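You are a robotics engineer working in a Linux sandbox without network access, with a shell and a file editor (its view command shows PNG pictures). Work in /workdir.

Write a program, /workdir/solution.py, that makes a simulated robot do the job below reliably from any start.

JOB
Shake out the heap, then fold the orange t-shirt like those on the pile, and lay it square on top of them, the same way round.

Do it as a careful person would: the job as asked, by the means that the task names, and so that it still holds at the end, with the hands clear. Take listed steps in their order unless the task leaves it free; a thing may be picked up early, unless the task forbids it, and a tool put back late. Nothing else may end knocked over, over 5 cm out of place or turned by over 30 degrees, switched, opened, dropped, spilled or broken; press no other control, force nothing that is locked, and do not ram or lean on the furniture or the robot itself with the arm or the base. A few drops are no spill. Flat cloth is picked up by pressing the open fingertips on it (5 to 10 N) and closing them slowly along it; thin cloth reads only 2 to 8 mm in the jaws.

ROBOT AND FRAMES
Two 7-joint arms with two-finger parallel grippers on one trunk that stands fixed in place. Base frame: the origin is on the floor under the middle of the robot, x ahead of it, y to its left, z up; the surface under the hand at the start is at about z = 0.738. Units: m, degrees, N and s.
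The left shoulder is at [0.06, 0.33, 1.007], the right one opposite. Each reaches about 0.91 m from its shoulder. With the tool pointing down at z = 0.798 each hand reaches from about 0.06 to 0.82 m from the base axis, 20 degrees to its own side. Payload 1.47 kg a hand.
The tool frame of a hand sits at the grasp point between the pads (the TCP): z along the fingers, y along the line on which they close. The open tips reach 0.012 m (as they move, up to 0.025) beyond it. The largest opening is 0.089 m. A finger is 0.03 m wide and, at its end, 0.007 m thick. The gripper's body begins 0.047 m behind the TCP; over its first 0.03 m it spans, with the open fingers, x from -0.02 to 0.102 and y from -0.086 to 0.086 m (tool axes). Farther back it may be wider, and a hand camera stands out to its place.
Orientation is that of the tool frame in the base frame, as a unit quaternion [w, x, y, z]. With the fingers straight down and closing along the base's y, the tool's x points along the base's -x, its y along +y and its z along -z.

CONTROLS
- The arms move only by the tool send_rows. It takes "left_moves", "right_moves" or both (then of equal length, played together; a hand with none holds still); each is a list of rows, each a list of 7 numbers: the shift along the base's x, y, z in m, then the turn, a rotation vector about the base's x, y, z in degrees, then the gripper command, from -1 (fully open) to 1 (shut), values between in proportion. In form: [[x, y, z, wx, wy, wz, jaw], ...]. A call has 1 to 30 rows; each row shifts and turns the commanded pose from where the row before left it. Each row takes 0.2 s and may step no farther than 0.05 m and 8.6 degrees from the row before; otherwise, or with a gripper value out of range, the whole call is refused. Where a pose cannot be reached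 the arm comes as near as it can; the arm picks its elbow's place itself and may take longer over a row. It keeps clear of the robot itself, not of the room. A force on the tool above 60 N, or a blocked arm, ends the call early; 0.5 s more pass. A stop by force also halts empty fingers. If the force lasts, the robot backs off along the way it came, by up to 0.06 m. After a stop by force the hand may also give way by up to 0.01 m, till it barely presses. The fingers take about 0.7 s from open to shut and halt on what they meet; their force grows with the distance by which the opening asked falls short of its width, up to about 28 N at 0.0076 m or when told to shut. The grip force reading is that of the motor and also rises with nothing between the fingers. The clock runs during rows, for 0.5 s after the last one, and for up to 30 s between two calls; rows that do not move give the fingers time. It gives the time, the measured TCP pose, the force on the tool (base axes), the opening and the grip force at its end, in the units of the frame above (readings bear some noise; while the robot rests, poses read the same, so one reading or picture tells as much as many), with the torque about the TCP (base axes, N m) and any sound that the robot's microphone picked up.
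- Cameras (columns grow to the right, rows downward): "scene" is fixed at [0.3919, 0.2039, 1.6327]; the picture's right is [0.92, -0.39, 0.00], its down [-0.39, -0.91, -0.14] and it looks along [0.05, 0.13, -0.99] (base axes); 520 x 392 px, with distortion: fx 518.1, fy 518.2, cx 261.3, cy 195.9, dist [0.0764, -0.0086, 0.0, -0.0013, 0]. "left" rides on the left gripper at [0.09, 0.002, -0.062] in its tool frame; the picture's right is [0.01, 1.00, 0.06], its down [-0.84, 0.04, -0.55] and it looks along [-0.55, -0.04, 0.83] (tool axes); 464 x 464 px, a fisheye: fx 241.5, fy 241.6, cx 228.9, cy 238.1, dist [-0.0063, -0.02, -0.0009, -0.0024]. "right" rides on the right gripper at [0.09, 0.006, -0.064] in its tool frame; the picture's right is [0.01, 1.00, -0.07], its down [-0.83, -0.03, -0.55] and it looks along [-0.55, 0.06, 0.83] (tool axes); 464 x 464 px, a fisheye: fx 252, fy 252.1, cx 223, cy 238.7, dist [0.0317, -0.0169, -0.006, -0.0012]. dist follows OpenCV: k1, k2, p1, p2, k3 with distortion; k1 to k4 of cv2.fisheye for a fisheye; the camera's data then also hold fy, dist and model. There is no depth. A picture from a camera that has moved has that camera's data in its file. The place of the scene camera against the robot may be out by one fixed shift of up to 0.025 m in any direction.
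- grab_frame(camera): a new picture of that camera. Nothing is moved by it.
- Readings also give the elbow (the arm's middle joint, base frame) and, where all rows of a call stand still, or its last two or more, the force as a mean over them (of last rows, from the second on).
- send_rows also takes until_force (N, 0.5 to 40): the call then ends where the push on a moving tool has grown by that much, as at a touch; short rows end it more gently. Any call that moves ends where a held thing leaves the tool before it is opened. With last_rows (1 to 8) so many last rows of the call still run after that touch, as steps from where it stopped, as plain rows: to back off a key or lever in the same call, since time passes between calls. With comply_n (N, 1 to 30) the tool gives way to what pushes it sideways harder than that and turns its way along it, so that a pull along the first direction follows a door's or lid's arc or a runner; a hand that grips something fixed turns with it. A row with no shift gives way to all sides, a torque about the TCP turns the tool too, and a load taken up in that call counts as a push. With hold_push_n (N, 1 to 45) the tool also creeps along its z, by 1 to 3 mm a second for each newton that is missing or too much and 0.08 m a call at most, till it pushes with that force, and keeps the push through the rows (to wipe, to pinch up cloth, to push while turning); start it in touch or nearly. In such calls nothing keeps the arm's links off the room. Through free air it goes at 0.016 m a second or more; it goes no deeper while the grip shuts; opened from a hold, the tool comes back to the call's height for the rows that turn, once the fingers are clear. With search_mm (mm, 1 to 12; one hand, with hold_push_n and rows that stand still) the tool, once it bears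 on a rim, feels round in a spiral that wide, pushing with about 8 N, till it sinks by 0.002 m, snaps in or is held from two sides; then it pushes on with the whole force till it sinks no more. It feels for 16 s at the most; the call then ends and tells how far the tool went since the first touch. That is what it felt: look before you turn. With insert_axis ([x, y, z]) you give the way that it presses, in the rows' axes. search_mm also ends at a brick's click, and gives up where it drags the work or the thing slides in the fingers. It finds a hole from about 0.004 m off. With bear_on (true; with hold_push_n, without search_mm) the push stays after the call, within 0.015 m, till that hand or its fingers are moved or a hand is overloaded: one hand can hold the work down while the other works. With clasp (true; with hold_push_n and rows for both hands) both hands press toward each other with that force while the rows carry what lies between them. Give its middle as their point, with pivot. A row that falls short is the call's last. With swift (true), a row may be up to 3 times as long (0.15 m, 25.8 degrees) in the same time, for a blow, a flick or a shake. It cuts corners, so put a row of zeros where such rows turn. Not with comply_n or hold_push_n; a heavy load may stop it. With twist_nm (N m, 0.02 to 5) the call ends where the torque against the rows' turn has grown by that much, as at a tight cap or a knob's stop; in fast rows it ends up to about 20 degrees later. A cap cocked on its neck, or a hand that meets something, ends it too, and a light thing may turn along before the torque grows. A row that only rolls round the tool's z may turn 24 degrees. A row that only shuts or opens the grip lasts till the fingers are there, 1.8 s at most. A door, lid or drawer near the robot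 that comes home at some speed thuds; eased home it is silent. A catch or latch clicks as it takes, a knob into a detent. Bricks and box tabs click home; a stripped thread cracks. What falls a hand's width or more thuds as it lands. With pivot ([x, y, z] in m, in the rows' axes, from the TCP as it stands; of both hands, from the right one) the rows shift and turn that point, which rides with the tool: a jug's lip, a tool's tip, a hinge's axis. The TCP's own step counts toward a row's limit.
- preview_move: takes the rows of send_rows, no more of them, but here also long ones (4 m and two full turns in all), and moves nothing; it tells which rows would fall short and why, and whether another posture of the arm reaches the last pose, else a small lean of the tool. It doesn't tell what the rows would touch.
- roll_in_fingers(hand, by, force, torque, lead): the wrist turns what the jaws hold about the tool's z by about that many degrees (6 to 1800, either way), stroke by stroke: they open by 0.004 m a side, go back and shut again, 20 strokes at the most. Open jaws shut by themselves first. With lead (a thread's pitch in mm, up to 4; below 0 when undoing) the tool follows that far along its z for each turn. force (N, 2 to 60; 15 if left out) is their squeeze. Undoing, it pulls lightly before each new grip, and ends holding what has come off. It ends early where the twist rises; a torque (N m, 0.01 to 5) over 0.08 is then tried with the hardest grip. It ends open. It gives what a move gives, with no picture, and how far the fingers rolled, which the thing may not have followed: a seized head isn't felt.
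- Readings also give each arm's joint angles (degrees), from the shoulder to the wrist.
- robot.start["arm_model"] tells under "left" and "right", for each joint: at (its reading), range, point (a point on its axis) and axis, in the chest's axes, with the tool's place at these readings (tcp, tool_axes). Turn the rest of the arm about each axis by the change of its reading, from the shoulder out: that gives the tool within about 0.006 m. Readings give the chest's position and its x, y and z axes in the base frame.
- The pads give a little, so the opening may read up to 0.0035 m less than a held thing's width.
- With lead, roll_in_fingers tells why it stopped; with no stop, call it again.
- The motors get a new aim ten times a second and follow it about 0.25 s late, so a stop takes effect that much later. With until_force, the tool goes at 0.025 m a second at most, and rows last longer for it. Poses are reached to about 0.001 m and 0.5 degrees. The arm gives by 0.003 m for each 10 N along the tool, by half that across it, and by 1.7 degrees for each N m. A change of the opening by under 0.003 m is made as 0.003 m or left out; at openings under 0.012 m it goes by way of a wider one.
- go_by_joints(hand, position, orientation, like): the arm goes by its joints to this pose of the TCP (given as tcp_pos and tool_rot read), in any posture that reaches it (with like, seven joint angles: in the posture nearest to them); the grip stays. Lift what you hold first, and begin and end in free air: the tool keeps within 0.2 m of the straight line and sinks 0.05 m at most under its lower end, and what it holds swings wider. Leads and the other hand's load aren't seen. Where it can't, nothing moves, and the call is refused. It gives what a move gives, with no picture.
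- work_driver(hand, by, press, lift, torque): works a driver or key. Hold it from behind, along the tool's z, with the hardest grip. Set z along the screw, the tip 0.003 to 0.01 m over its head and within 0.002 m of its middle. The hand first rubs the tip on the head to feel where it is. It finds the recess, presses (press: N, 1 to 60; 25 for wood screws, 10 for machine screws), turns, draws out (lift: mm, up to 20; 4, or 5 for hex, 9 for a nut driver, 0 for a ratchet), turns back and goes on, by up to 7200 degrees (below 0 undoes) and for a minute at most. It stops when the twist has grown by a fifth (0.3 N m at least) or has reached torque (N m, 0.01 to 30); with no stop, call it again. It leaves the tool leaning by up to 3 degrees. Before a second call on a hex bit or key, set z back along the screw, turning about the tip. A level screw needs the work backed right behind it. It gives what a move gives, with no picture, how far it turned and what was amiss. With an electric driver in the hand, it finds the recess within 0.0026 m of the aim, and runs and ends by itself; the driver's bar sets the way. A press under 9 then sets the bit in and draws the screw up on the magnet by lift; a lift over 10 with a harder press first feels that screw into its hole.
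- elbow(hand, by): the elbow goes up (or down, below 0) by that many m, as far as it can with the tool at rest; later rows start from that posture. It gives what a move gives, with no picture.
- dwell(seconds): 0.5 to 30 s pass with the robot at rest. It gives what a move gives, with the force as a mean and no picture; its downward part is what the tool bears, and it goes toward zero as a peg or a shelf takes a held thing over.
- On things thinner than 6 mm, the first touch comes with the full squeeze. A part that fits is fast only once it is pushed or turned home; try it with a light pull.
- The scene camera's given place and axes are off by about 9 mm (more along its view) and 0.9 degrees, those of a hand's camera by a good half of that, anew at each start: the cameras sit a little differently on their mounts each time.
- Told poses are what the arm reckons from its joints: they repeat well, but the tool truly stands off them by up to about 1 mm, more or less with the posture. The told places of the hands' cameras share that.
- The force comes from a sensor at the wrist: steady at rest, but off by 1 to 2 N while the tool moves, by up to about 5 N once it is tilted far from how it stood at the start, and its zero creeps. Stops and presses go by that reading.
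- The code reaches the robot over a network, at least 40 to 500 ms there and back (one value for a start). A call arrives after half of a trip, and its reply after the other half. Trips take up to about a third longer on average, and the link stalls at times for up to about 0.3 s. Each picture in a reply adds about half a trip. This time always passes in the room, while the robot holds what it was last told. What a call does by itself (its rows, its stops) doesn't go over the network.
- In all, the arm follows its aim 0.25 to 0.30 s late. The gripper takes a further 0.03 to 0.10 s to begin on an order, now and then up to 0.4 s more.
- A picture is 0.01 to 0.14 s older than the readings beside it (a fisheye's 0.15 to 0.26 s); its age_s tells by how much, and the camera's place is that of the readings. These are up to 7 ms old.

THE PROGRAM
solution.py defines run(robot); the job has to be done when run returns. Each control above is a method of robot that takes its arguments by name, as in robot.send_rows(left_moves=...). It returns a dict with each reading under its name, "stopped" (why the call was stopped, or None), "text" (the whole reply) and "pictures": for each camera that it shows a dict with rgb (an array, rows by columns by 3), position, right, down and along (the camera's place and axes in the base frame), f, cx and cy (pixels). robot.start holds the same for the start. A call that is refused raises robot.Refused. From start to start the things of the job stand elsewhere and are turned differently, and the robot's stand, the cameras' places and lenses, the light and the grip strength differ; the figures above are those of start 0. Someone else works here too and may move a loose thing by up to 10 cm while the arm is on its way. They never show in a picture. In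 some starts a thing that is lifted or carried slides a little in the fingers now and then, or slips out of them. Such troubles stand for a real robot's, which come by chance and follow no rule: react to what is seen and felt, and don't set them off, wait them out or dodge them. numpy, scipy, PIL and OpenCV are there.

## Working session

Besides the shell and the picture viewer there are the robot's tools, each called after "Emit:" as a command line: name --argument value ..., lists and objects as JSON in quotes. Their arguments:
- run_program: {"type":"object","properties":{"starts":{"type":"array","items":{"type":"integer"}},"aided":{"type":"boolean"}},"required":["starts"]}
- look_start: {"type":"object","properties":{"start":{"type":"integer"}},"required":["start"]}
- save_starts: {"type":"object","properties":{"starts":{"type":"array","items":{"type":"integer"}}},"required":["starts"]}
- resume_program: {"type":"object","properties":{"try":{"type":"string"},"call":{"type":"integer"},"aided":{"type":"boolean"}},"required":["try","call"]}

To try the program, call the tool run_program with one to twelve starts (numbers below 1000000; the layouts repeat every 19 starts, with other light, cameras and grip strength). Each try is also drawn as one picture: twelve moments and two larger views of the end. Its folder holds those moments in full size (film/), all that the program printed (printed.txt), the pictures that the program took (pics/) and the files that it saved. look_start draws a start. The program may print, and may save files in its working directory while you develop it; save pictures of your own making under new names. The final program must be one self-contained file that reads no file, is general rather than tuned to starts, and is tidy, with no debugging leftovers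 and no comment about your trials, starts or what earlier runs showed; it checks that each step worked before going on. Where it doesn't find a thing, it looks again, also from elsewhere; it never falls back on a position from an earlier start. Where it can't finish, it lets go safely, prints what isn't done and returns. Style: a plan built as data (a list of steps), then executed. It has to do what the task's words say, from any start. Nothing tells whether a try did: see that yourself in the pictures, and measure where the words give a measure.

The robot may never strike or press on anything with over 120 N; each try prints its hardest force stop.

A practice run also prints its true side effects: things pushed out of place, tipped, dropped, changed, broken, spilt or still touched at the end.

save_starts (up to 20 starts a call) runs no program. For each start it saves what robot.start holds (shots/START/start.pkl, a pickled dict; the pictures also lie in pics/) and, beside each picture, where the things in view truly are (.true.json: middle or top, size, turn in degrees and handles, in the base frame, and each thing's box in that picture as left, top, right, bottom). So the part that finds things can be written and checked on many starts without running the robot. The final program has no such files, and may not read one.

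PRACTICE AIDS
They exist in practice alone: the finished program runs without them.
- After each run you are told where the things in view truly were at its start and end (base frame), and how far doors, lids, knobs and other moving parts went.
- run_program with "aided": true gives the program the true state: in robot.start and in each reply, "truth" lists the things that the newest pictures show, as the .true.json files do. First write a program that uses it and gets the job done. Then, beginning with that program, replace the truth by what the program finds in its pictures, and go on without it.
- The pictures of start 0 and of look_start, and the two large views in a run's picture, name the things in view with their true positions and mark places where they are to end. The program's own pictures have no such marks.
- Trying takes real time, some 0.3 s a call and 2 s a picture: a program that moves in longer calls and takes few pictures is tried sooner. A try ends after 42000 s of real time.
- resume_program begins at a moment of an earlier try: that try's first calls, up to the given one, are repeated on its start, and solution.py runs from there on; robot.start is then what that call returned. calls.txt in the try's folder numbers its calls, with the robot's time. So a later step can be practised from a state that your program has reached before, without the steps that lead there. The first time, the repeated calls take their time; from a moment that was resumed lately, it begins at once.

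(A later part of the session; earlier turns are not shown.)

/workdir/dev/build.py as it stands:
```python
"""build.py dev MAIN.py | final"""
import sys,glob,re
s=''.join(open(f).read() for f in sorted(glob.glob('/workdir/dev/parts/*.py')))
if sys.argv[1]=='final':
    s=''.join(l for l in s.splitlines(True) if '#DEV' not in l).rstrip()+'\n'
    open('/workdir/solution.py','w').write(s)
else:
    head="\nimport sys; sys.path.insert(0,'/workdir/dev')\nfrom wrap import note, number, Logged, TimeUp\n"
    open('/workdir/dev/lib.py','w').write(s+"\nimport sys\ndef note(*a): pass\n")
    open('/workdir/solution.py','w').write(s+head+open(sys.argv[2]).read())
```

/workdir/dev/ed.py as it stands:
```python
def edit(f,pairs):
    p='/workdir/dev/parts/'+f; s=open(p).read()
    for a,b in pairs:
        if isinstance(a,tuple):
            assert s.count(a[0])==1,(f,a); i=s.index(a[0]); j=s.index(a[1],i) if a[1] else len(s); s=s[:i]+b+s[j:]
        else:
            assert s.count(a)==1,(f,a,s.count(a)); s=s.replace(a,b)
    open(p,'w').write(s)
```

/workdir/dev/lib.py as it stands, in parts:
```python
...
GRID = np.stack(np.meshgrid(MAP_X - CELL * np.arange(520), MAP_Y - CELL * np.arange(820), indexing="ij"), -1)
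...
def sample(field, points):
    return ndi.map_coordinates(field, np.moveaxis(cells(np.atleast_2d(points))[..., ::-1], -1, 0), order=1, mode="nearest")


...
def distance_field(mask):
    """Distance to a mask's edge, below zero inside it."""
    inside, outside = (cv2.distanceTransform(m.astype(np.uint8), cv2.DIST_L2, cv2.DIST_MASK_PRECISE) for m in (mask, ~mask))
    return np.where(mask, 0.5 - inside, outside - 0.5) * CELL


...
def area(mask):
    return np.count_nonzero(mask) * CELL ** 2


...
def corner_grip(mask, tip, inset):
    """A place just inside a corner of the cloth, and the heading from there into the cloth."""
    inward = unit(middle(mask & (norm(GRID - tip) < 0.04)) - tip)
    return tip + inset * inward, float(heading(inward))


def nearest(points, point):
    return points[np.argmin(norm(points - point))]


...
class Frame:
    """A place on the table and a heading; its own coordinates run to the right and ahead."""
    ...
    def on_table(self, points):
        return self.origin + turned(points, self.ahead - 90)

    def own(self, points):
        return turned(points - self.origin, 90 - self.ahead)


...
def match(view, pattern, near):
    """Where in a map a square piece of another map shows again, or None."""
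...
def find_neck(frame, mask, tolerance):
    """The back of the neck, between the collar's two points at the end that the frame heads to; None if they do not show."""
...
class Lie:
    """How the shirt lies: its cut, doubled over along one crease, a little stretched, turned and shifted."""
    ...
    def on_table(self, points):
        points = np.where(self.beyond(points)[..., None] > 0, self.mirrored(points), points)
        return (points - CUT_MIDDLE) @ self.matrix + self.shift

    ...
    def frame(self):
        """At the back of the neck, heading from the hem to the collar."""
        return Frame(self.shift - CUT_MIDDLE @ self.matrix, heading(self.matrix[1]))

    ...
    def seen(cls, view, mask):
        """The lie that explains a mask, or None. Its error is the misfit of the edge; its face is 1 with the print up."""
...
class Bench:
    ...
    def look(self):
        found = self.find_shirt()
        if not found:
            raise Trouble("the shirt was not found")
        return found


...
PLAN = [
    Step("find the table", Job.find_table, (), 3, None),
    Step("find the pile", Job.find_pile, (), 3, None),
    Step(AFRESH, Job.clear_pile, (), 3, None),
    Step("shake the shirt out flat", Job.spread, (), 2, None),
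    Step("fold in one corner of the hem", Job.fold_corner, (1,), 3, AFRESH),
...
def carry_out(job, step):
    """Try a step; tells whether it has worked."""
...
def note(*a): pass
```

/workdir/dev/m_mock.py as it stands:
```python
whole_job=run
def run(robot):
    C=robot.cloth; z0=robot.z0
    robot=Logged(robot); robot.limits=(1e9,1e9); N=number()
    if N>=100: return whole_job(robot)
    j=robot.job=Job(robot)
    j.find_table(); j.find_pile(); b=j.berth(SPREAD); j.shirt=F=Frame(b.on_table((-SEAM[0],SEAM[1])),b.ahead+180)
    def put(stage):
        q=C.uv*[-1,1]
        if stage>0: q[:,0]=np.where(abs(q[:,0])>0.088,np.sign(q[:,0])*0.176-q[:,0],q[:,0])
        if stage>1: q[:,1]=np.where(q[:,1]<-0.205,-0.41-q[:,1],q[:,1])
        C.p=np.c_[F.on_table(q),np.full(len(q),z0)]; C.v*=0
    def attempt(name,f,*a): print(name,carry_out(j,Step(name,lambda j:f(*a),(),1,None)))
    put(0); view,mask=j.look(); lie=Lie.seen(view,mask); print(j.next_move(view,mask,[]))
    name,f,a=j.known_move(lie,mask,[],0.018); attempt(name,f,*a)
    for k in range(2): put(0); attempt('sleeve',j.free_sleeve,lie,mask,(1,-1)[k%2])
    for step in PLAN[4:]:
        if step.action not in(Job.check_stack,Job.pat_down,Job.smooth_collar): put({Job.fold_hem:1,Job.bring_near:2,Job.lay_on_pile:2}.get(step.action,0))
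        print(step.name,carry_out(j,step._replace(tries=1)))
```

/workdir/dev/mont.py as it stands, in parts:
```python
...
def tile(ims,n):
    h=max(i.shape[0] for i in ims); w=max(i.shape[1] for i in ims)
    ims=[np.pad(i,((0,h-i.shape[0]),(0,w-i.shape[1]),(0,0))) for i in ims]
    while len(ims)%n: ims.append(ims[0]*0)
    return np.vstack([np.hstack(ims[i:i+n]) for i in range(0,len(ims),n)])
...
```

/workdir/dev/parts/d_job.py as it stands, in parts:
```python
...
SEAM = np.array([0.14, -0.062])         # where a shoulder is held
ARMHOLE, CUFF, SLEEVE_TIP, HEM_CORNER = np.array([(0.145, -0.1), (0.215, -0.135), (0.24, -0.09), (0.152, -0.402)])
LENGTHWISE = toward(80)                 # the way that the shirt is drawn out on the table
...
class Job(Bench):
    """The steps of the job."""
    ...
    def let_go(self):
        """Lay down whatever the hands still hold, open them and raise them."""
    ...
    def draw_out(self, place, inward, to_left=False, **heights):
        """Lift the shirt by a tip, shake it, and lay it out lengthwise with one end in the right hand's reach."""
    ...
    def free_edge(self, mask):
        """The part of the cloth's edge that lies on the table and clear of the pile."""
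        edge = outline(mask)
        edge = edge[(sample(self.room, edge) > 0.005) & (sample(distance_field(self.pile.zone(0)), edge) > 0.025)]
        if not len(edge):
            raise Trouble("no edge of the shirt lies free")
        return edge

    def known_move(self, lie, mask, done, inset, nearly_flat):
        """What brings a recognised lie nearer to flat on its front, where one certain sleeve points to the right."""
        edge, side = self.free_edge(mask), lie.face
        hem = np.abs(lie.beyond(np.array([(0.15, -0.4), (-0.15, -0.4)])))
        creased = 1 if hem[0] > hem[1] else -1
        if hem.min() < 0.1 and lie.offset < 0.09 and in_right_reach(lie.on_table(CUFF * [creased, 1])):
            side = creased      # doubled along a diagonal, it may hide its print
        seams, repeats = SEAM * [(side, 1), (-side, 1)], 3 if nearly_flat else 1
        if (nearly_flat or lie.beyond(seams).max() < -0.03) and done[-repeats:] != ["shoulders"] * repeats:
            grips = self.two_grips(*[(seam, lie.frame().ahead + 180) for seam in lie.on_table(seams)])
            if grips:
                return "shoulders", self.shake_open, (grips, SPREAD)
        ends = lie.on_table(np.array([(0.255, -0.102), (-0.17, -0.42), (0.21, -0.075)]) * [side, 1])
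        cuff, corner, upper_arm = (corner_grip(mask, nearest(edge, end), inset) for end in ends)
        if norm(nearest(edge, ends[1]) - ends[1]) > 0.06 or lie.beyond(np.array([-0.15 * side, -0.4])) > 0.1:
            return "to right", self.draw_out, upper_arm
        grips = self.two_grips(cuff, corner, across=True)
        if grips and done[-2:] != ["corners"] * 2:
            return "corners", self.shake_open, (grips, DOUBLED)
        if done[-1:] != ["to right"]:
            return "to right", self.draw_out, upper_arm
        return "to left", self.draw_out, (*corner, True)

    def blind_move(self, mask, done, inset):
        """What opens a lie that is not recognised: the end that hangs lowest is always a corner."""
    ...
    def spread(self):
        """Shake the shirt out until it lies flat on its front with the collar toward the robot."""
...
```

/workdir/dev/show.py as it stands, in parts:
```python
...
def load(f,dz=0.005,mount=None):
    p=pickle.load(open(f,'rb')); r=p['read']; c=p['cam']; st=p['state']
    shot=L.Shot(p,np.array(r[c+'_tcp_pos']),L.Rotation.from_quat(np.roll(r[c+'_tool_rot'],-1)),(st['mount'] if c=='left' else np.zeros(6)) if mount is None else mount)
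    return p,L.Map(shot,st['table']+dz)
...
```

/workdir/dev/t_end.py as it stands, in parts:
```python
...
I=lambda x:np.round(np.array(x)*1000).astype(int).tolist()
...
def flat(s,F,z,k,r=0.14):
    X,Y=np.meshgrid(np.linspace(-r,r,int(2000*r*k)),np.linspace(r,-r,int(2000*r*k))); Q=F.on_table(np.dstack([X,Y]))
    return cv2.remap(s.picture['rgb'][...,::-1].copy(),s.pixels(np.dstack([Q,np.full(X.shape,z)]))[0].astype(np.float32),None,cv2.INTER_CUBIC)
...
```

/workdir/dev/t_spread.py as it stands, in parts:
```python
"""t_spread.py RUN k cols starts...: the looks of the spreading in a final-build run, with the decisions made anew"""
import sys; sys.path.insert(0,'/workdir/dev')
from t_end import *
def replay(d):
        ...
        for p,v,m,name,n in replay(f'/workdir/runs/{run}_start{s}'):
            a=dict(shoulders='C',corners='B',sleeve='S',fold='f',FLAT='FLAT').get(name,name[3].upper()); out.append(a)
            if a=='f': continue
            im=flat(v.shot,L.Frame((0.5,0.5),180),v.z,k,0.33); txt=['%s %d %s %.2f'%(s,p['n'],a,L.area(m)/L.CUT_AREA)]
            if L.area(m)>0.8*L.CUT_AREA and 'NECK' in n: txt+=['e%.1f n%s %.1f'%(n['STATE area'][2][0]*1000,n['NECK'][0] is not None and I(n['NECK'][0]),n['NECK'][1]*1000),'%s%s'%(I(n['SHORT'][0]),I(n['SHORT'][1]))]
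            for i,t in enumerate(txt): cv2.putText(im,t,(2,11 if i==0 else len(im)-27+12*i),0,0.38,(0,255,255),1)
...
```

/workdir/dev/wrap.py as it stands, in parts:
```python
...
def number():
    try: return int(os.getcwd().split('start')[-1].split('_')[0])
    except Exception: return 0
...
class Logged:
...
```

View /tmp/m.png

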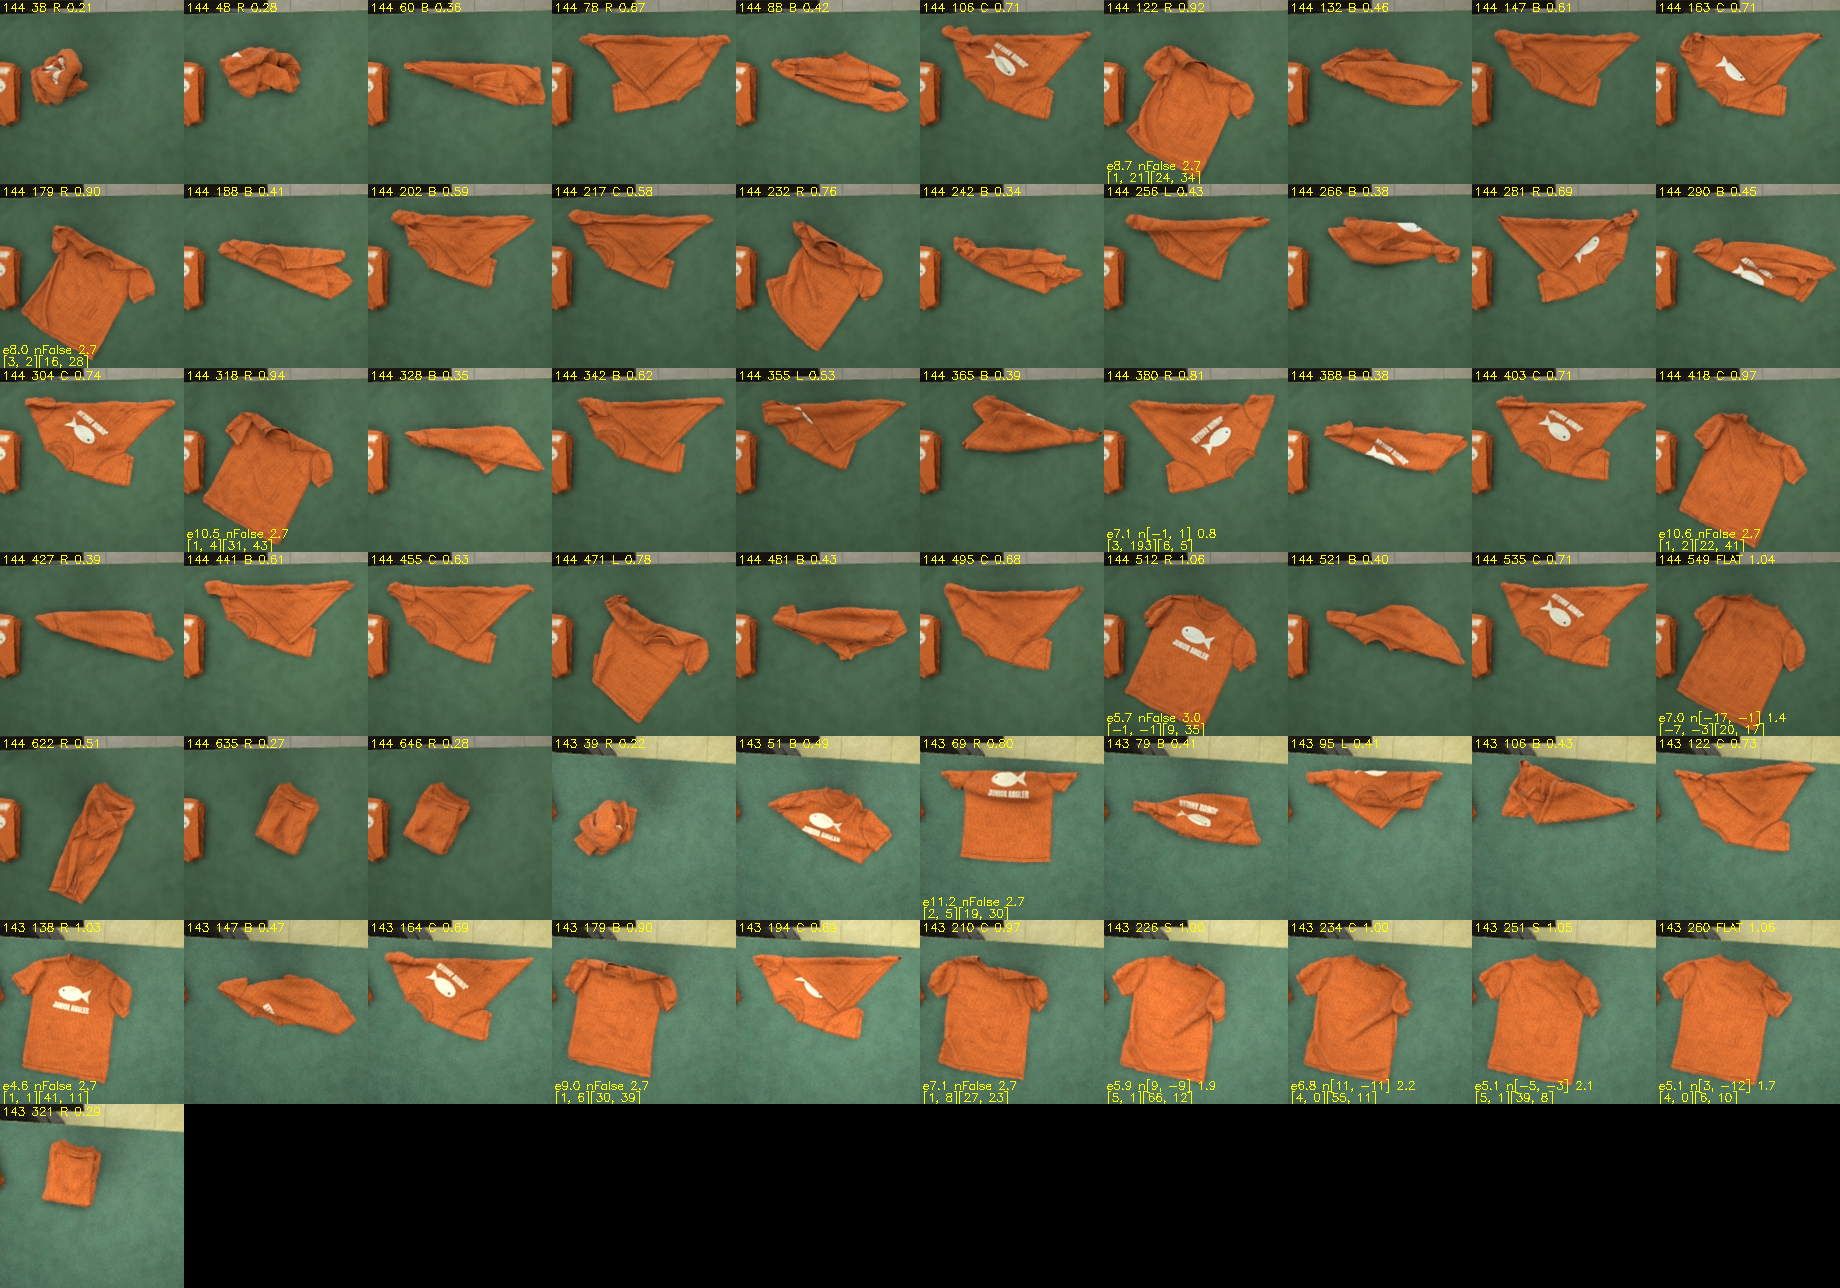

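```bash
cd /workdir; cat > dev/t_c.py <<'E'
"""shoulder grips on doubled lies, by what came of them"""
import sys,pickle,os; sys.path.insert(0,'/workdir/dev')
from t_spread import *
if not os.path.exists('/tmp/c.pkl'):
    out=[]
    for d in sorted(glob.glob('/workdir/runs/02[23]_start*')):
        prev=None
        for p,v,m,name,n in replay(d):
            a=L.area(m)/L.CUT_AREA
            if prev: out.append(prev+(a,'NECK' in n and n['NECK'][0] is not None))
            prev=(d.split('start')[1],p['n'],v.shot,v.z,np.packbits(m),n['STATE area'][2]) if name=='shoulders' and a<0.85 else None
    pickle.dump(out,open('/tmp/c.pkl','wb'))
ims=[]
for s,c,sh,z,m,fit,a,ok in sorted(pickle.load(open('/tmp/c.pkl','rb')),key=lambda r:r[-2]):
    m=np.unpackbits(m).reshape(L.GRID.shape[:2])>0; lie=L.Lie(fit[1]); F=lie.frame(); G=L.Frame(F.on_table((0,-0.1)),F.ahead); k=0.55
    im=flat(sh,G,z,k,0.28); px=lambda q:np.round(np.c_[G.own(q)[:,0]+0.28,0.28-G.own(q)[:,1]]*1000*k).astype(np.int32)
    cv2.polylines(im,[px(lie.on_table(L.CUT_EDGE))],True,(255,255,255),1)
    seams=lie.on_table(L.SEAM*[(1,1),(-1,1)])
    for q in px(seams): cv2.circle(im,tuple(q.tolist()),3,(255,255,0),-1)
    im=im[80:250].copy(); neck=L.find_neck(F,m,0.004)
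    cv2.putText(im,'%s %d > %.2f %s in%s n%s'%(s,c,a,'ok' if ok else 'NO',I(-L.sample(L.distance_field(m),seams[::-1])),neck is not None and I(neck)),(2,11),0,0.38,(0,255,255),1); ims.append(im)
cv2.imwrite('/tmp/m.png',tile(ims,6)); print(len(ims))
E
python3 dev/t_c.py
```

```text
42
```

View /tmp/m.png

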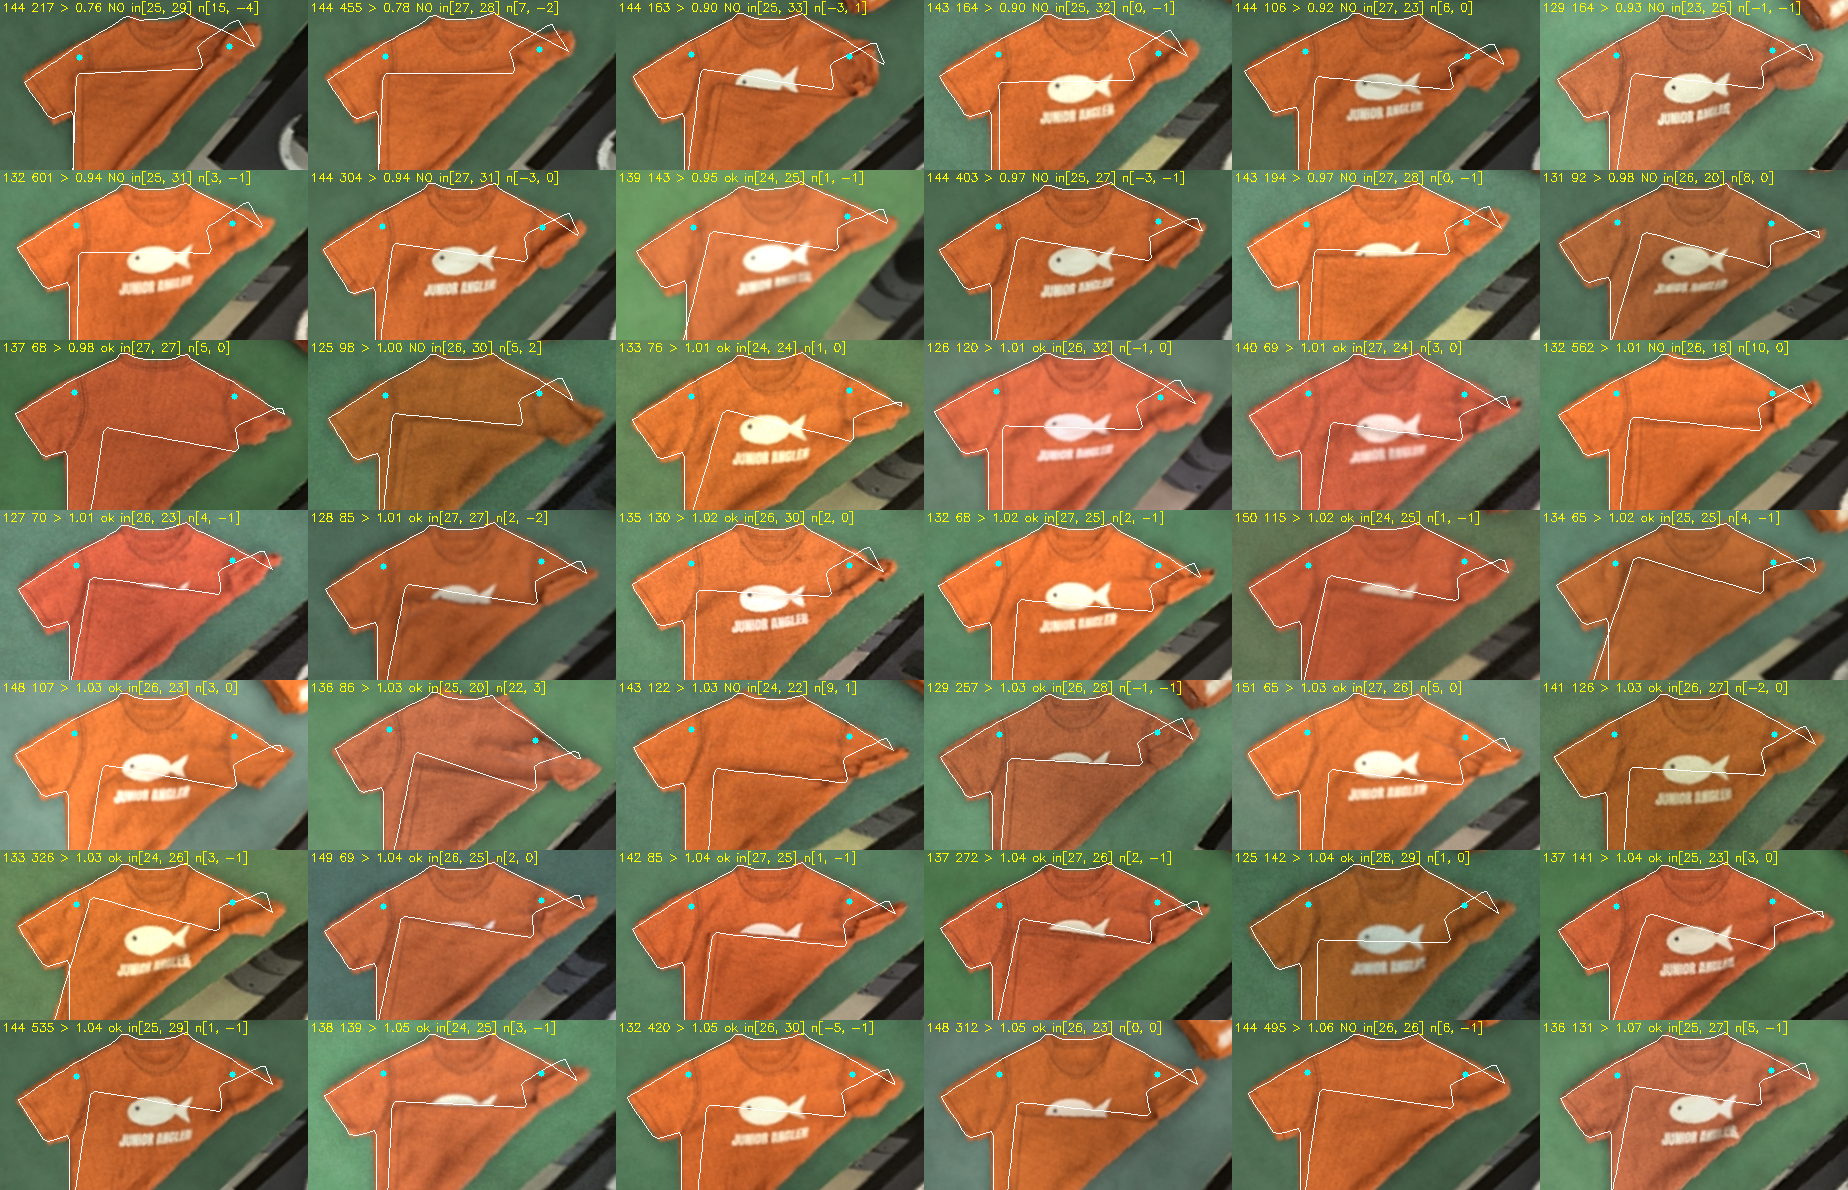

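```bash
cd /workdir; mkdir -p dev/bak023; cp dev/parts/*.py dev/bak023/; python3 - <<'E'
import sys; sys.path.insert(0,'dev')
from ed import edit
edit('d_job.py',[
("""        seams, repeats = SEAM * [(side, 1), (-side, 1)], 3 if nearly_flat else 1
""","""        repeats, right_seam = (3, SEAM) if nearly_flat else (1, INNER_SEAM)
        seams = np.array([right_seam, SEAM]) * [(side, 1), (-side, 1)]
"""),
("ARMHOLE, CUFF, SLEEVE_TIP","INNER_SEAM = np.array([0.122, -0.053])  # the same, clear of a sleeve that lies bunched\nARMHOLE, CUFF, SLEEVE_TIP"),
])
E
cat > dev/m_seam.py <<'E'
import traceback,time
def run(robot):
    robot=Logged(robot,8200); N=number(); job=robot.job=Job(robot); k=N
    try:
        for step in PLAN[:2]: carry_out(job,step)
        while True:
            k+=1; shift=(0.015,0.03)[k%2]; INNER_SEAM[:]=SEAM+shift*np.array([-1,0.51]); note('VARIANT',shift)
            job.spread(); note('ACT FLAT')
            view,mask=job.look(); lie=Lie.seen(view,mask)
            try: job.draw_out(*corner_grip(mask,nearest(job.free_edge(mask),lie.on_table(np.array([-0.2,-0.068]))),0.018))
            except Trouble: job.let_go()
            view,mask=job.look(); name,move,details=job.blind_move(mask,['to right'],0.018)
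            try: move(*details)
            except Trouble: job.let_go()
    except (Exception,TimeUp) as e:
        note(traceback.format_exc()); print('EXC',repr(e)[:100])
E
python3 dev/build.py dev dev/m_mock.py; timeout 500 python3 dev/mock2.py 15 2>&1 | tail -1 | cut -c1-200; python3 dev/build.py dev dev/m_seam.py; python3 -c "import solution"; python3 -c "print([(s,s%19) for s in (57,58,59,60,50,51,52,68,87,110,86,55)])"
```

```text
TypeError: Job.known_move() missing 1 required positional argument: 'nearly_flat'
[(57, 0), (58, 1), (59, 2), (60, 3), (50, 12), (51, 13), (52, 14), (68, 11), (87, 11), (110, 15), (86, 10), (55, 17)]
```

```bash
cd /workdir; sed -i 's/known_move(lie,mask,\[\],0.018)/known_move(lie,mask,[],0.018,False)/' dev/m_mock.py; python3 dev/build.py dev dev/m_mock.py; timeout 500 python3 dev/mock2.py 15 2>&1 | tail -1 | cut -c1-200; python3 dev/build.py dev dev/m_seam.py; python3 -c "import solution"
```

```text
15 ok 253 mount [ 0.0054  0.0005 -0.0068  0.0027 -0.0028  0.0053] pile [0.417 0.167] -14.6 0.75
```

Emit:
run_program --starts '[57,58,59,60,50,51,52,68,144,110,143,55]' --aided true

```text
start 57: the program ran to its end; ended at 1069 s after 457 calls; force stops 0; side effects: shop tee is still touched; picture: runs/024_start57/film.png
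truly, at the start (base frame, m): orange t-shirt middle [0.524, 0.34, 0.77], its own corners (two of the hem, then the upper outer ends) [[0.446, 0.345, 0.74], [0.518, 0.346, 0.74], [0.562, 0.237, 0.739], [0.479, 0.423, 0.739]], the middle of its top edge [0.605, 0.308, 0.743], 21% lying open; folded orange t-shirt middle [0.486, 0.068, 0.768]; folded orange t-shirt middle [0.489, 0.075, 0.748]
truly, at the end (base frame, m): orange t-shirt middle [0.453, 0.377, 0.965], its own corners (two of the hem, then the upper outer ends) [[0.458, 0.54, 0.748], [0.412, 0.281, 0.74], [0.398, 0.181, 0.993], [0.459, 0.554, 1.049]], the middle of its top edge [0.475, 0.342, 1.112], 14% lying open; folded orange t-shirt middle [0.486, 0.068, 0.768]; folded orange t-shirt middle [0.489, 0.076, 0.748]
EXC TimeUp()

start 58: the program ran to its end; ended at 1006 s after 496 calls; force stops 0; side effects: none; picture: runs/024_start58/film.png
truly, at the start (base frame, m): orange t-shirt middle [0.48, 0.391, 0.784], its own corners (two of the hem, then the upper outer ends) [[0.473, 0.347, 0.751], [0.453, 0.398, 0.751], [0.471, 0.507, 0.75], [0.537, 0.351, 0.75]], the middle of its top edge [0.481, 0.421, 0.806], 19% lying open; folded orange t-shirt middle [0.44, 0.143, 0.779]; folded orange t-shirt middle [0.445, 0.149, 0.759]
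truly, at the end (base frame, m): orange t-shirt middle [0.535, 0.47, 0.754], its own corners (two of the hem, then the upper outer ends) [[0.795, 0.557, 0.761], [0.7, 0.261, 0.754], [0.379, 0.279, 0.751], [0.528, 0.672, 0.75]], the middle of its top edge [0.36, 0.524, 0.751], 93% lying open; folded orange t-shirt middle [0.44, 0.143, 0.779]; folded orange t-shirt middle [0.445, 0.149, 0.759]
EXC TimeUp()

start 59: the program ran to its end; ended at 1029 s after 510 calls; force stops 0; side effects: shop tee is still touched; picture: runs/024_start59/film.png
truly, at the start (base frame, m): orange t-shirt middle [0.425, 0.317, 0.777], its own corners (two of the hem, then the upper outer ends) [[0.487, 0.31, 0.751], [0.462, 0.292, 0.751], [0.425, 0.234, 0.751], [0.423, 0.4, 0.751]], the middle of its top edge [0.373, 0.266, 0.764], 22% lying open; folded orange t-shirt middle [0.44, 0.075, 0.779]; folded orange t-shirt middle [0.442, 0.083, 0.759]
truly, at the end (base frame, m): orange t-shirt middle [0.386, 0.505, 0.754], its own corners (two of the hem, then the upper outer ends) [[0.293, 0.782, 0.756], [0.478, 0.543, 0.756], [0.305, 0.248, 0.77], [0.589, 0.613, 0.752]], the middle of its top edge [0.484, 0.371, 0.751], 63% lying open; folded orange t-shirt middle [0.442, 0.084, 0.759]; folded orange t-shirt middle [0.44, 0.075, 0.779]
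EXC TimeUp()

start 60: the program ran to its end; ended at 1052 s after 483 calls; force stops 0; side effects: none; picture: runs/024_start60/film.png
truly, at the start (base frame, m): orange t-shirt middle [0.424, 0.315, 0.768], its own corners (two of the hem, then the upper outer ends) [[0.399, 0.257, 0.734], [0.407, 0.298, 0.734], [0.48, 0.309, 0.734], [0.466, 0.228, 0.734]], the middle of its top edge [0.431, 0.382, 0.734], 19% lying open; folded orange t-shirt middle [0.409, 0.03, 0.762]; folded orange t-shirt middle [0.414, 0.036, 0.743]
truly, at the end (base frame, m): orange t-shirt middle [0.483, 0.367, 0.739], its own corners (two of the hem, then the upper outer ends) [[0.72, 0.512, 0.735], [0.683, 0.205, 0.74], [0.397, 0.216, 0.734], [0.415, 0.55, 0.737]], the middle of its top edge [0.29, 0.374, 0.735], 90% lying open
EXC TimeUp()

start 50: the program ran to its end; ended at 1028 s after 419 calls; force stops 0; side effects: none; picture: runs/024_start50/film.png
truly, at the start (base frame, m): orange t-shirt middle [0.467, 0.289, 0.756], its own corners (two of the hem, then the upper outer ends) [[0.436, 0.22, 0.733], [0.388, 0.262, 0.733], [0.397, 0.366, 0.733], [0.503, 0.205, 0.733]], the middle of its top edge [0.482, 0.363, 0.742], 24% lying open; folded orange t-shirt middle [0.549, 0.015, 0.762]; folded orange t-shirt middle [0.553, 0.023, 0.742]
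truly, at the end (base frame, m): orange t-shirt middle [0.463, 0.556, 0.742], its own corners (two of the hem, then the upper outer ends) [[0.483, 0.8, 0.742], [0.449, 0.537, 0.736], [0.414, 0.291, 0.735], [0.52, 0.731, 0.736]], the middle of its top edge [0.484, 0.473, 0.734], 44% lying open; folded orange t-shirt middle [0.549, 0.016, 0.761]; folded orange t-shirt middle [0.553, 0.023, 0.742]
EXC TimeUp()

start 51: the program ran to its end; ended at 1034 s after 504 calls; force stops 0; side effects: none; picture: runs/024_start51/film.png
truly, at the start (base frame, m): orange t-shirt middle [0.466, 0.354, 0.769], its own corners (two of the hem, then the upper outer ends) [[0.457, 0.31, 0.736], [0.439, 0.361, 0.736], [0.458, 0.47, 0.735], [0.522, 0.313, 0.735]], the middle of its top edge [0.467, 0.384, 0.791], 19% lying open; folded orange t-shirt middle [0.434, -0.008, 0.764]; folded orange t-shirt middle [0.441, -0.002, 0.744]
truly, at the end (base frame, m): orange t-shirt middle [0.373, 0.475, 0.742], its own corners (two of the hem, then the upper outer ends) [[0.299, 0.761, 0.736], [0.493, 0.543, 0.756], [0.298, 0.243, 0.748], [0.563, 0.543, 0.747]], the middle of its top edge [0.421, 0.32, 0.739], 55% lying open; folded orange t-shirt middle [0.434, -0.008, 0.764]; folded orange t-shirt middle [0.441, -0.002, 0.744]
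EXC TimeUp()

start 52: the program ran to its end; ended at 981 s after 475 calls; force stops 0; side effects: none; picture: runs/024_start52/film.png
truly, at the start (base frame, m): orange t-shirt middle [0.469, 0.378, 0.769], its own corners (two of the hem, then the upper outer ends) [[0.471, 0.32, 0.742], [0.448, 0.371, 0.742], [0.454, 0.463, 0.742], [0.537, 0.335, 0.741]], the middle of its top edge [0.462, 0.446, 0.759], 20% lying open; folded orange t-shirt middle [0.428, 0.065, 0.77]; folded orange t-shirt middle [0.431, 0.073, 0.75]
truly, at the end (base frame, m): orange t-shirt middle [0.479, 0.398, 0.745], its own corners (two of the hem, then the upper outer ends) [[0.721, 0.539, 0.742], [0.681, 0.227, 0.747], [0.378, 0.183, 0.741], [0.411, 0.582, 0.742]], the middle of its top edge [0.292, 0.414, 0.742], 92% lying open
EXC TimeUp()

start 68: the program ran to its end; ended at 992 s after 494 calls; force stops 0; side effects: shop tee is still touched; picture: runs/024_start68/film.png
truly, at the start (base frame, m): orange t-shirt middle [0.446, 0.392, 0.782], its own corners (two of the hem, then the upper outer ends) [[0.507, 0.387, 0.751], [0.458, 0.381, 0.751], [0.395, 0.421, 0.75], [0.504, 0.309, 0.75]], the middle of its top edge [0.397, 0.373, 0.751], 18% lying open; folded orange t-shirt middle [0.504, 0.153, 0.779]; folded orange t-shirt middle [0.509, 0.159, 0.759]
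truly, at the end (base frame, m): orange t-shirt middle [0.392, 0.505, 0.755], its own corners (two of the hem, then the upper outer ends) [[0.301, 0.779, 0.756], [0.478, 0.534, 0.757], [0.308, 0.263, 0.757], [0.604, 0.606, 0.753]], the middle of its top edge [0.471, 0.379, 0.756], 60% lying open; folded orange t-shirt middle [0.504, 0.153, 0.778]; folded orange t-shirt middle [0.509, 0.159, 0.759]
EXC TimeUp()

start 144: the program ran to its end; ended at 924 s after 461 calls; force stops 0; side effects: none; picture: runs/024_start144/film.png
truly, at the start (base frame, m): orange t-shirt middle [0.446, 0.392, 0.782], its own corners (two of the hem, then the upper outer ends) [[0.507, 0.387, 0.751], [0.458, 0.381, 0.751], [0.395, 0.421, 0.75], [0.504, 0.309, 0.75]], the middle of its top edge [0.397, 0.373, 0.751], 18% lying open; folded orange t-shirt middle [0.504, 0.153, 0.779]; folded orange t-shirt middle [0.509, 0.159, 0.759]
truly, at the end (base frame, m): orange t-shirt middle [0.442, 0.567, 0.761], its own corners (two of the hem, then the upper outer ends) [[0.531, 0.793, 0.752], [0.478, 0.673, 0.762], [0.416, 0.354, 0.75], [0.481, 0.713, 0.757]], the middle of its top edge [0.457, 0.475, 0.751], 35% lying open; folded orange t-shirt middle [0.504, 0.153, 0.778]; folded orange t-shirt middle [0.509, 0.159, 0.759]
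Letting go to look again, as an arm was stopped on its way.
EXC TimeUp()

start 110: the program ran to its end; ended at 1046 s after 524 calls; force stops 1, the hardest at 76 N; side effects: shop tee is still touched; picture: runs/024_start110/film.png
truly, at the start (base frame, m): orange t-shirt middle [0.455, 0.41, 0.783], its own corners (two of the hem, then the upper outer ends) [[0.46, 0.34, 0.751], [0.467, 0.38, 0.751], [0.39, 0.461, 0.751], [0.563, 0.403, 0.751]], the middle of its top edge [0.421, 0.462, 0.766], 20% lying open; folded orange t-shirt middle [0.417, 0.168, 0.779]; folded orange t-shirt middle [0.424, 0.172, 0.76]
truly, at the end (base frame, m): orange t-shirt middle [0.461, 0.527, 0.757], its own corners (two of the hem, then the upper outer ends) [[0.454, 0.814, 0.754], [0.561, 0.529, 0.769], [0.312, 0.343, 0.769], [0.686, 0.578, 0.757]], the middle of its top edge [0.503, 0.388, 0.756], 59% lying open; folded orange t-shirt middle [0.424, 0.172, 0.759]; folded orange t-shirt middle [0.417, 0.168, 0.779]
EXC TimeUp()

start 143: the program ran to its end; ended at 937 s after 432 calls; force stops 0; side effects: shop tee is still touched; picture: runs/024_start143/film.png
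truly, at the start (base frame, m): orange t-shirt middle [0.502, 0.371, 0.773], its own corners (two of the hem, then the upper outer ends) [[0.423, 0.371, 0.743], [0.495, 0.377, 0.743], [0.545, 0.27, 0.742], [0.452, 0.451, 0.742]], the middle of its top edge [0.584, 0.345, 0.746], 21% lying open; folded orange t-shirt middle [0.398, 0.067, 0.771]; folded orange t-shirt middle [0.401, 0.075, 0.751]
truly, at the end (base frame, m): orange t-shirt middle [0.395, 0.522, 0.753], its own corners (two of the hem, then the upper outer ends) [[0.437, 0.723, 0.761], [0.397, 0.516, 0.78], [0.338, 0.314, 0.744], [0.419, 0.458, 0.758]], the middle of its top edge [0.389, 0.388, 0.743], 38% lying open; folded orange t-shirt middle [0.401, 0.075, 0.751]; folded orange t-shirt middle [0.398, 0.067, 0.771]
Letting go to look again, as the cloth slipped from the fingers.
Letting go to look again, as the fingers closed on nothing.
EXC TimeUp()

start 55: the program ran to its end; ended at 1084 s after 498 calls; force stops 0; side effects: shop tee is still touched; picture: runs/024_start55/film.png
truly, at the start (base frame, m): orange t-shirt middle [0.458, 0.369, 0.769], its own corners (two of the hem, then the upper outer ends) [[0.526, 0.393, 0.74], [0.465, 0.396, 0.761], [0.397, 0.442, 0.739], [0.541, 0.306, 0.739]], the middle of its top edge [0.394, 0.385, 0.742], 18% lying open; folded orange t-shirt middle [0.501, 0.125, 0.767]; folded orange t-shirt middle [0.507, 0.131, 0.748]
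truly, at the end (base frame, m): orange t-shirt middle [0.539, 0.424, 0.744], its own corners (two of the hem, then the upper outer ends) [[0.794, 0.513, 0.739], [0.693, 0.238, 0.739], [0.432, 0.251, 0.74], [0.515, 0.62, 0.739]], the middle of its top edge [0.373, 0.466, 0.762], 84% lying open; folded orange t-shirt middle [0.507, 0.131, 0.748]; folded orange t-shirt middle [0.501, 0.125, 0.767]
EXC TimeUp()
```

```bash
cd /workdir; n=$(grep -n "stops so far" runs/024_start110/log.txt | head -1 | cut -d: -f1); sed -n "$((n-13)),$((n+5))p" runs/024_start110/log.txt | grep -v TRUTH | cut -c1-380; python3 - <<'E'
import glob,re,collections,numpy as np
res=collections.defaultdict(list)
for d in sorted(glob.glob('/workdir/runs/024_start*')):
    ev=[];var=None;st=None
    for l in open(d+'/log.txt'):
        w=l.split()
        if l.startswith('VARIANT'): var=w[1]; ev.append(('|'+var[3:],None,var))
        elif l.startswith('STATE'): st=dict(a=float(w[2]),face=1 if re.search(r', 1\) ',l) else -1,neck=False)
        elif l.startswith('NECK'): st['neck']=w[1]!='None'
        elif l.startswith('ACT'): ev.append((w[1],st,var))
    print(d.split('start')[1],' '.join(e[0].replace('FLAT','F') for e in ev))
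    for i,(a,st,var) in enumerate(ev[:-1]):
        if a=='C' and st['a']<0.85:
            nx=ev[i+1][1]; tail=re.match(r'[CS]*.?',''.join(e[0][0] for e in ev[i+1:])).group()
            if nx['face']<0: res[var].append((nx['a'],nx['neck'],tail))
for v,r in res.items():
    print(v,len(r),'neck',sum(x[1] for x in r),'area<.985',sum(x[0]<0.985 for x in r),collections.Counter(x[2] for x in r).most_common())
E
```

```text
STATE area 1.0519 fit (0.004824520836552918, array([0.5458, 0.4979, 1.1354, 1.4494, 0.1874, 0.0073, 0.0484, 0.0012]), -1) True
SHORT [0.0016 0.0085] [0.0181 0.0198]
NECK [-0.006 -0.009] 0.0018
ACT FLAT
[97] look/find_shirt/shoot real 1 t=187.3  l:[0.4196, 0.551, 1.2802] F[-0.6, -0.4, 0.1] w0.0279 q[-9, -5, -24, 71, 4, 106, -32]
[98] look/find_shirt/shoot real 1
[99] draw_out/pinch real 2 t=190.1  l:[0.3574, 0.378, 0.9091] F[-0.2, -0.7, 0.6] w0.04 q[-9, -30, 0, 154, 0, 55, 14]
[100] draw_out/pinch real 4 t=192.2  l:[0.3627, 0.3764, 0.7928] F[9.1, -6.7, 10.0] w0.04 q[55, -22, -69, 159, -38, 37, 42]
[101] draw_out/pinch real 19 t=194.1 stopped in row 3 (left hand): the force on the tool changed by as much as was asked (hand  l:[0.3612, 0.3755, 0.786] F[1.3, -2.6, -0.1] w0.04 q[67, -41, -83, 156, -60, 50, 58]
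[102] draw_out/pinch real 20 t=196.1  l:[0.3559, 0.3738, 0.7823] F[8.0, 2.1, 2.7] w0.0 q[67, -40, -84, 157, -60, 50, 58]
[103] draw_out/pinch real 7 t=196.9  l:[0.3557, 0.3737, 0.782] F[7.3, 2.3, 2.4] w0.0 q[67, -40, -84, 157, -60, 50, 58]
[104] let_go real 10 t=198.6  l:[0.356, 0.3719, 0.8883] F[10.8, -3.7, 5.1] w0.0499 q[56, -51, -58, 152, -45, 71, 53] r:[0.28, 0.4325, 0.924] F[-11.4, 3.9, -5.0] w0.0484 q[88, 50, -18, 67, -9, 32, 21]
[105] let_go/park real 1 t=199.6 stopped in row 2 (left hand): the force on the tool passed its limit at 76 N (the readings l:[0.3518, 0.361, 0.9028] F[1.9, -7.0, 0.3] w0.0499 q[56, -49, -53, 152, -43, 73, 56] r:[0.2731, 0.4161, 0.9391] F[-2.9, 7.2, -0.8] w0.0495 q[87, 44, -16, 73, -9, 32, 19] EXTRA['stops so far: 1, the hardest at 76 N']
106 go_by_joints let_go/park/straighten REFUSED it found no way there; nothing moved
[107] look/find_shirt/shoot real 2 t=202.3  l:[0.4188, 0.5511, 1.2787] F[-0.3, -0.1, 0.3] w0.0499 q[76, -38, -58, 67, -38, 117, -3] EXTRA['stops so far: 1, the hardest at 76 N']
[108] look/find_shirt/shoot real 1
length 0.4999
two_grips 0.0496 0.1727 True 21.9799
110 |3 R R B C S C F |15 F |3 C C B C C C B C C B C S F |15 C R B B L R B R B C S F |3 C C B C
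143 |15 R R B R B C R R R R B L R B L R B R B R B C B C R B C S F |3 C R B C L B
144 |3 R R B R B B L B R B C S C C R B C R B L B R B C R B C R B R B B C R B C F
50 |3 R R B C R B C S S S F |15 C R B B L B R B C C S S F |3 C R B C R B L B R
51 |15 R R B R B C F |3 C C C S S F |15 C S S F |3 C C S S F |15 C B B L R B R B C S F |3 C R B
52 |3 R B B C C S F |15 B C S S F |3 C R B C B R B R B B L B R B C C S S S C S S F |15 C
55 |15 R B L R B C S S S F |3 C S C S S F |15 C S S F |3 C S S S F |15 C R B B R B C S S S C F |3 C C
57 |15 R R B L B B C F |3 C C S S S C F |15 C C C S F |3 C C C S F |15 C B C S S F |3 C
58 |3 R B C B B C C C F |15 C C S S S C B C C C F |3 C C C B C C C B C S S S F |15 C C
59 |15 R R B B C S S S C S S S C F |3 C C S S F |15 C C C S F |3 C C S S F |15 C C F |3 C C S F |15 C
60 |3 R R R R B L B C R B C S S F |15 C S S F |3 C C C S F |15 C C C S F |3 C C C S F |15 C
68 |3 R R B R B L B R B C S S F |15 C S S S C C F |3 C C B C C S F |15 C R B C R B L B R B C
0.03 42 neck 33 area<.985 26 [('R', 8), ('CB', 4), ('CCB', 3), ('SSSF', 3), ('CSSF', 3), ('CSF', 3), ('CCSF', 3), ('B', 2), ('SSF', 2), ('SCF', 1), ('SF', 1), ('L', 1), ('SCCR', 1), ('F', 1), ('CCSSF', 1), ('CSSSCSSF', 1), ('SCSSF', 1), ('C', 1), ('CSSSCF', 1), ('CCF', 1)]
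0.015 31 neck 23 area<.985 12 [('R', 6), ('SSF', 5), ('SF', 3), ('B', 3), ('CCSF', 3), ('F', 2), ('CSSF', 1), ('SSSF', 1), ('SSSCF', 1), ('CSSSCB', 1), ('CCF', 1), ('C', 1), ('SSSCSSSCF', 1), ('CF', 1), ('SSSCCF', 1)]
```

```bash
cd /workdir && cp dev/final_v2.py solution.py && diff -rq dev/bak023 dev/parts; cp dev/bak023/*.py dev/parts/; wc -l dev/parts/*.py solution.py; cat dev/build.py; cat dev/ed.py
```

```text
Files dev/bak023/d_job.py and dev/parts/d_job.py differ
   190 dev/parts/a_geom.py
   331 dev/parts/b_see.py
   115 dev/parts/c_survey.py
   489 dev/parts/d_job.py
    55 dev/parts/e_plan.py
  1143 solution.py
  2323 total
"""build.py dev MAIN.py | final"""
import sys,glob,re
s=''.join(open(f).read() for f in sorted(glob.glob('/workdir/dev/parts/*.py')))
if sys.argv[1]=='final':
    s=''.join(l for l in s.splitlines(True) if '#DEV' not in l).rstrip()+'\n'
    open('/workdir/solution.py','w').write(s)
else:
    head="\nimport sys; sys.path.insert(0,'/workdir/dev')\nfrom wrap import note, number, Logged, TimeUp\n"
    open('/workdir/dev/lib.py','w').write(s+"\nimport sys\ndef note(*a): pass\n")
    open('/workdir/solution.py','w').write(s+head+open(sys.argv[2]).read())
def edit(f,pairs):
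    p='/workdir/dev/parts/'+f; s=open(p).read()
    for a,b in pairs:
        if isinstance(a,tuple):
            assert s.count(a[0])==1,(f,a); i=s.index(a[0]); j=s.index(a[1],i) if a[1] else len(s); s=s[:i]+b+s[j:]
        else:
            assert s.count(a)==1,(f,a,s.count(a)); s=s.replace(a,b)
    open(p,'w').write(s)
```

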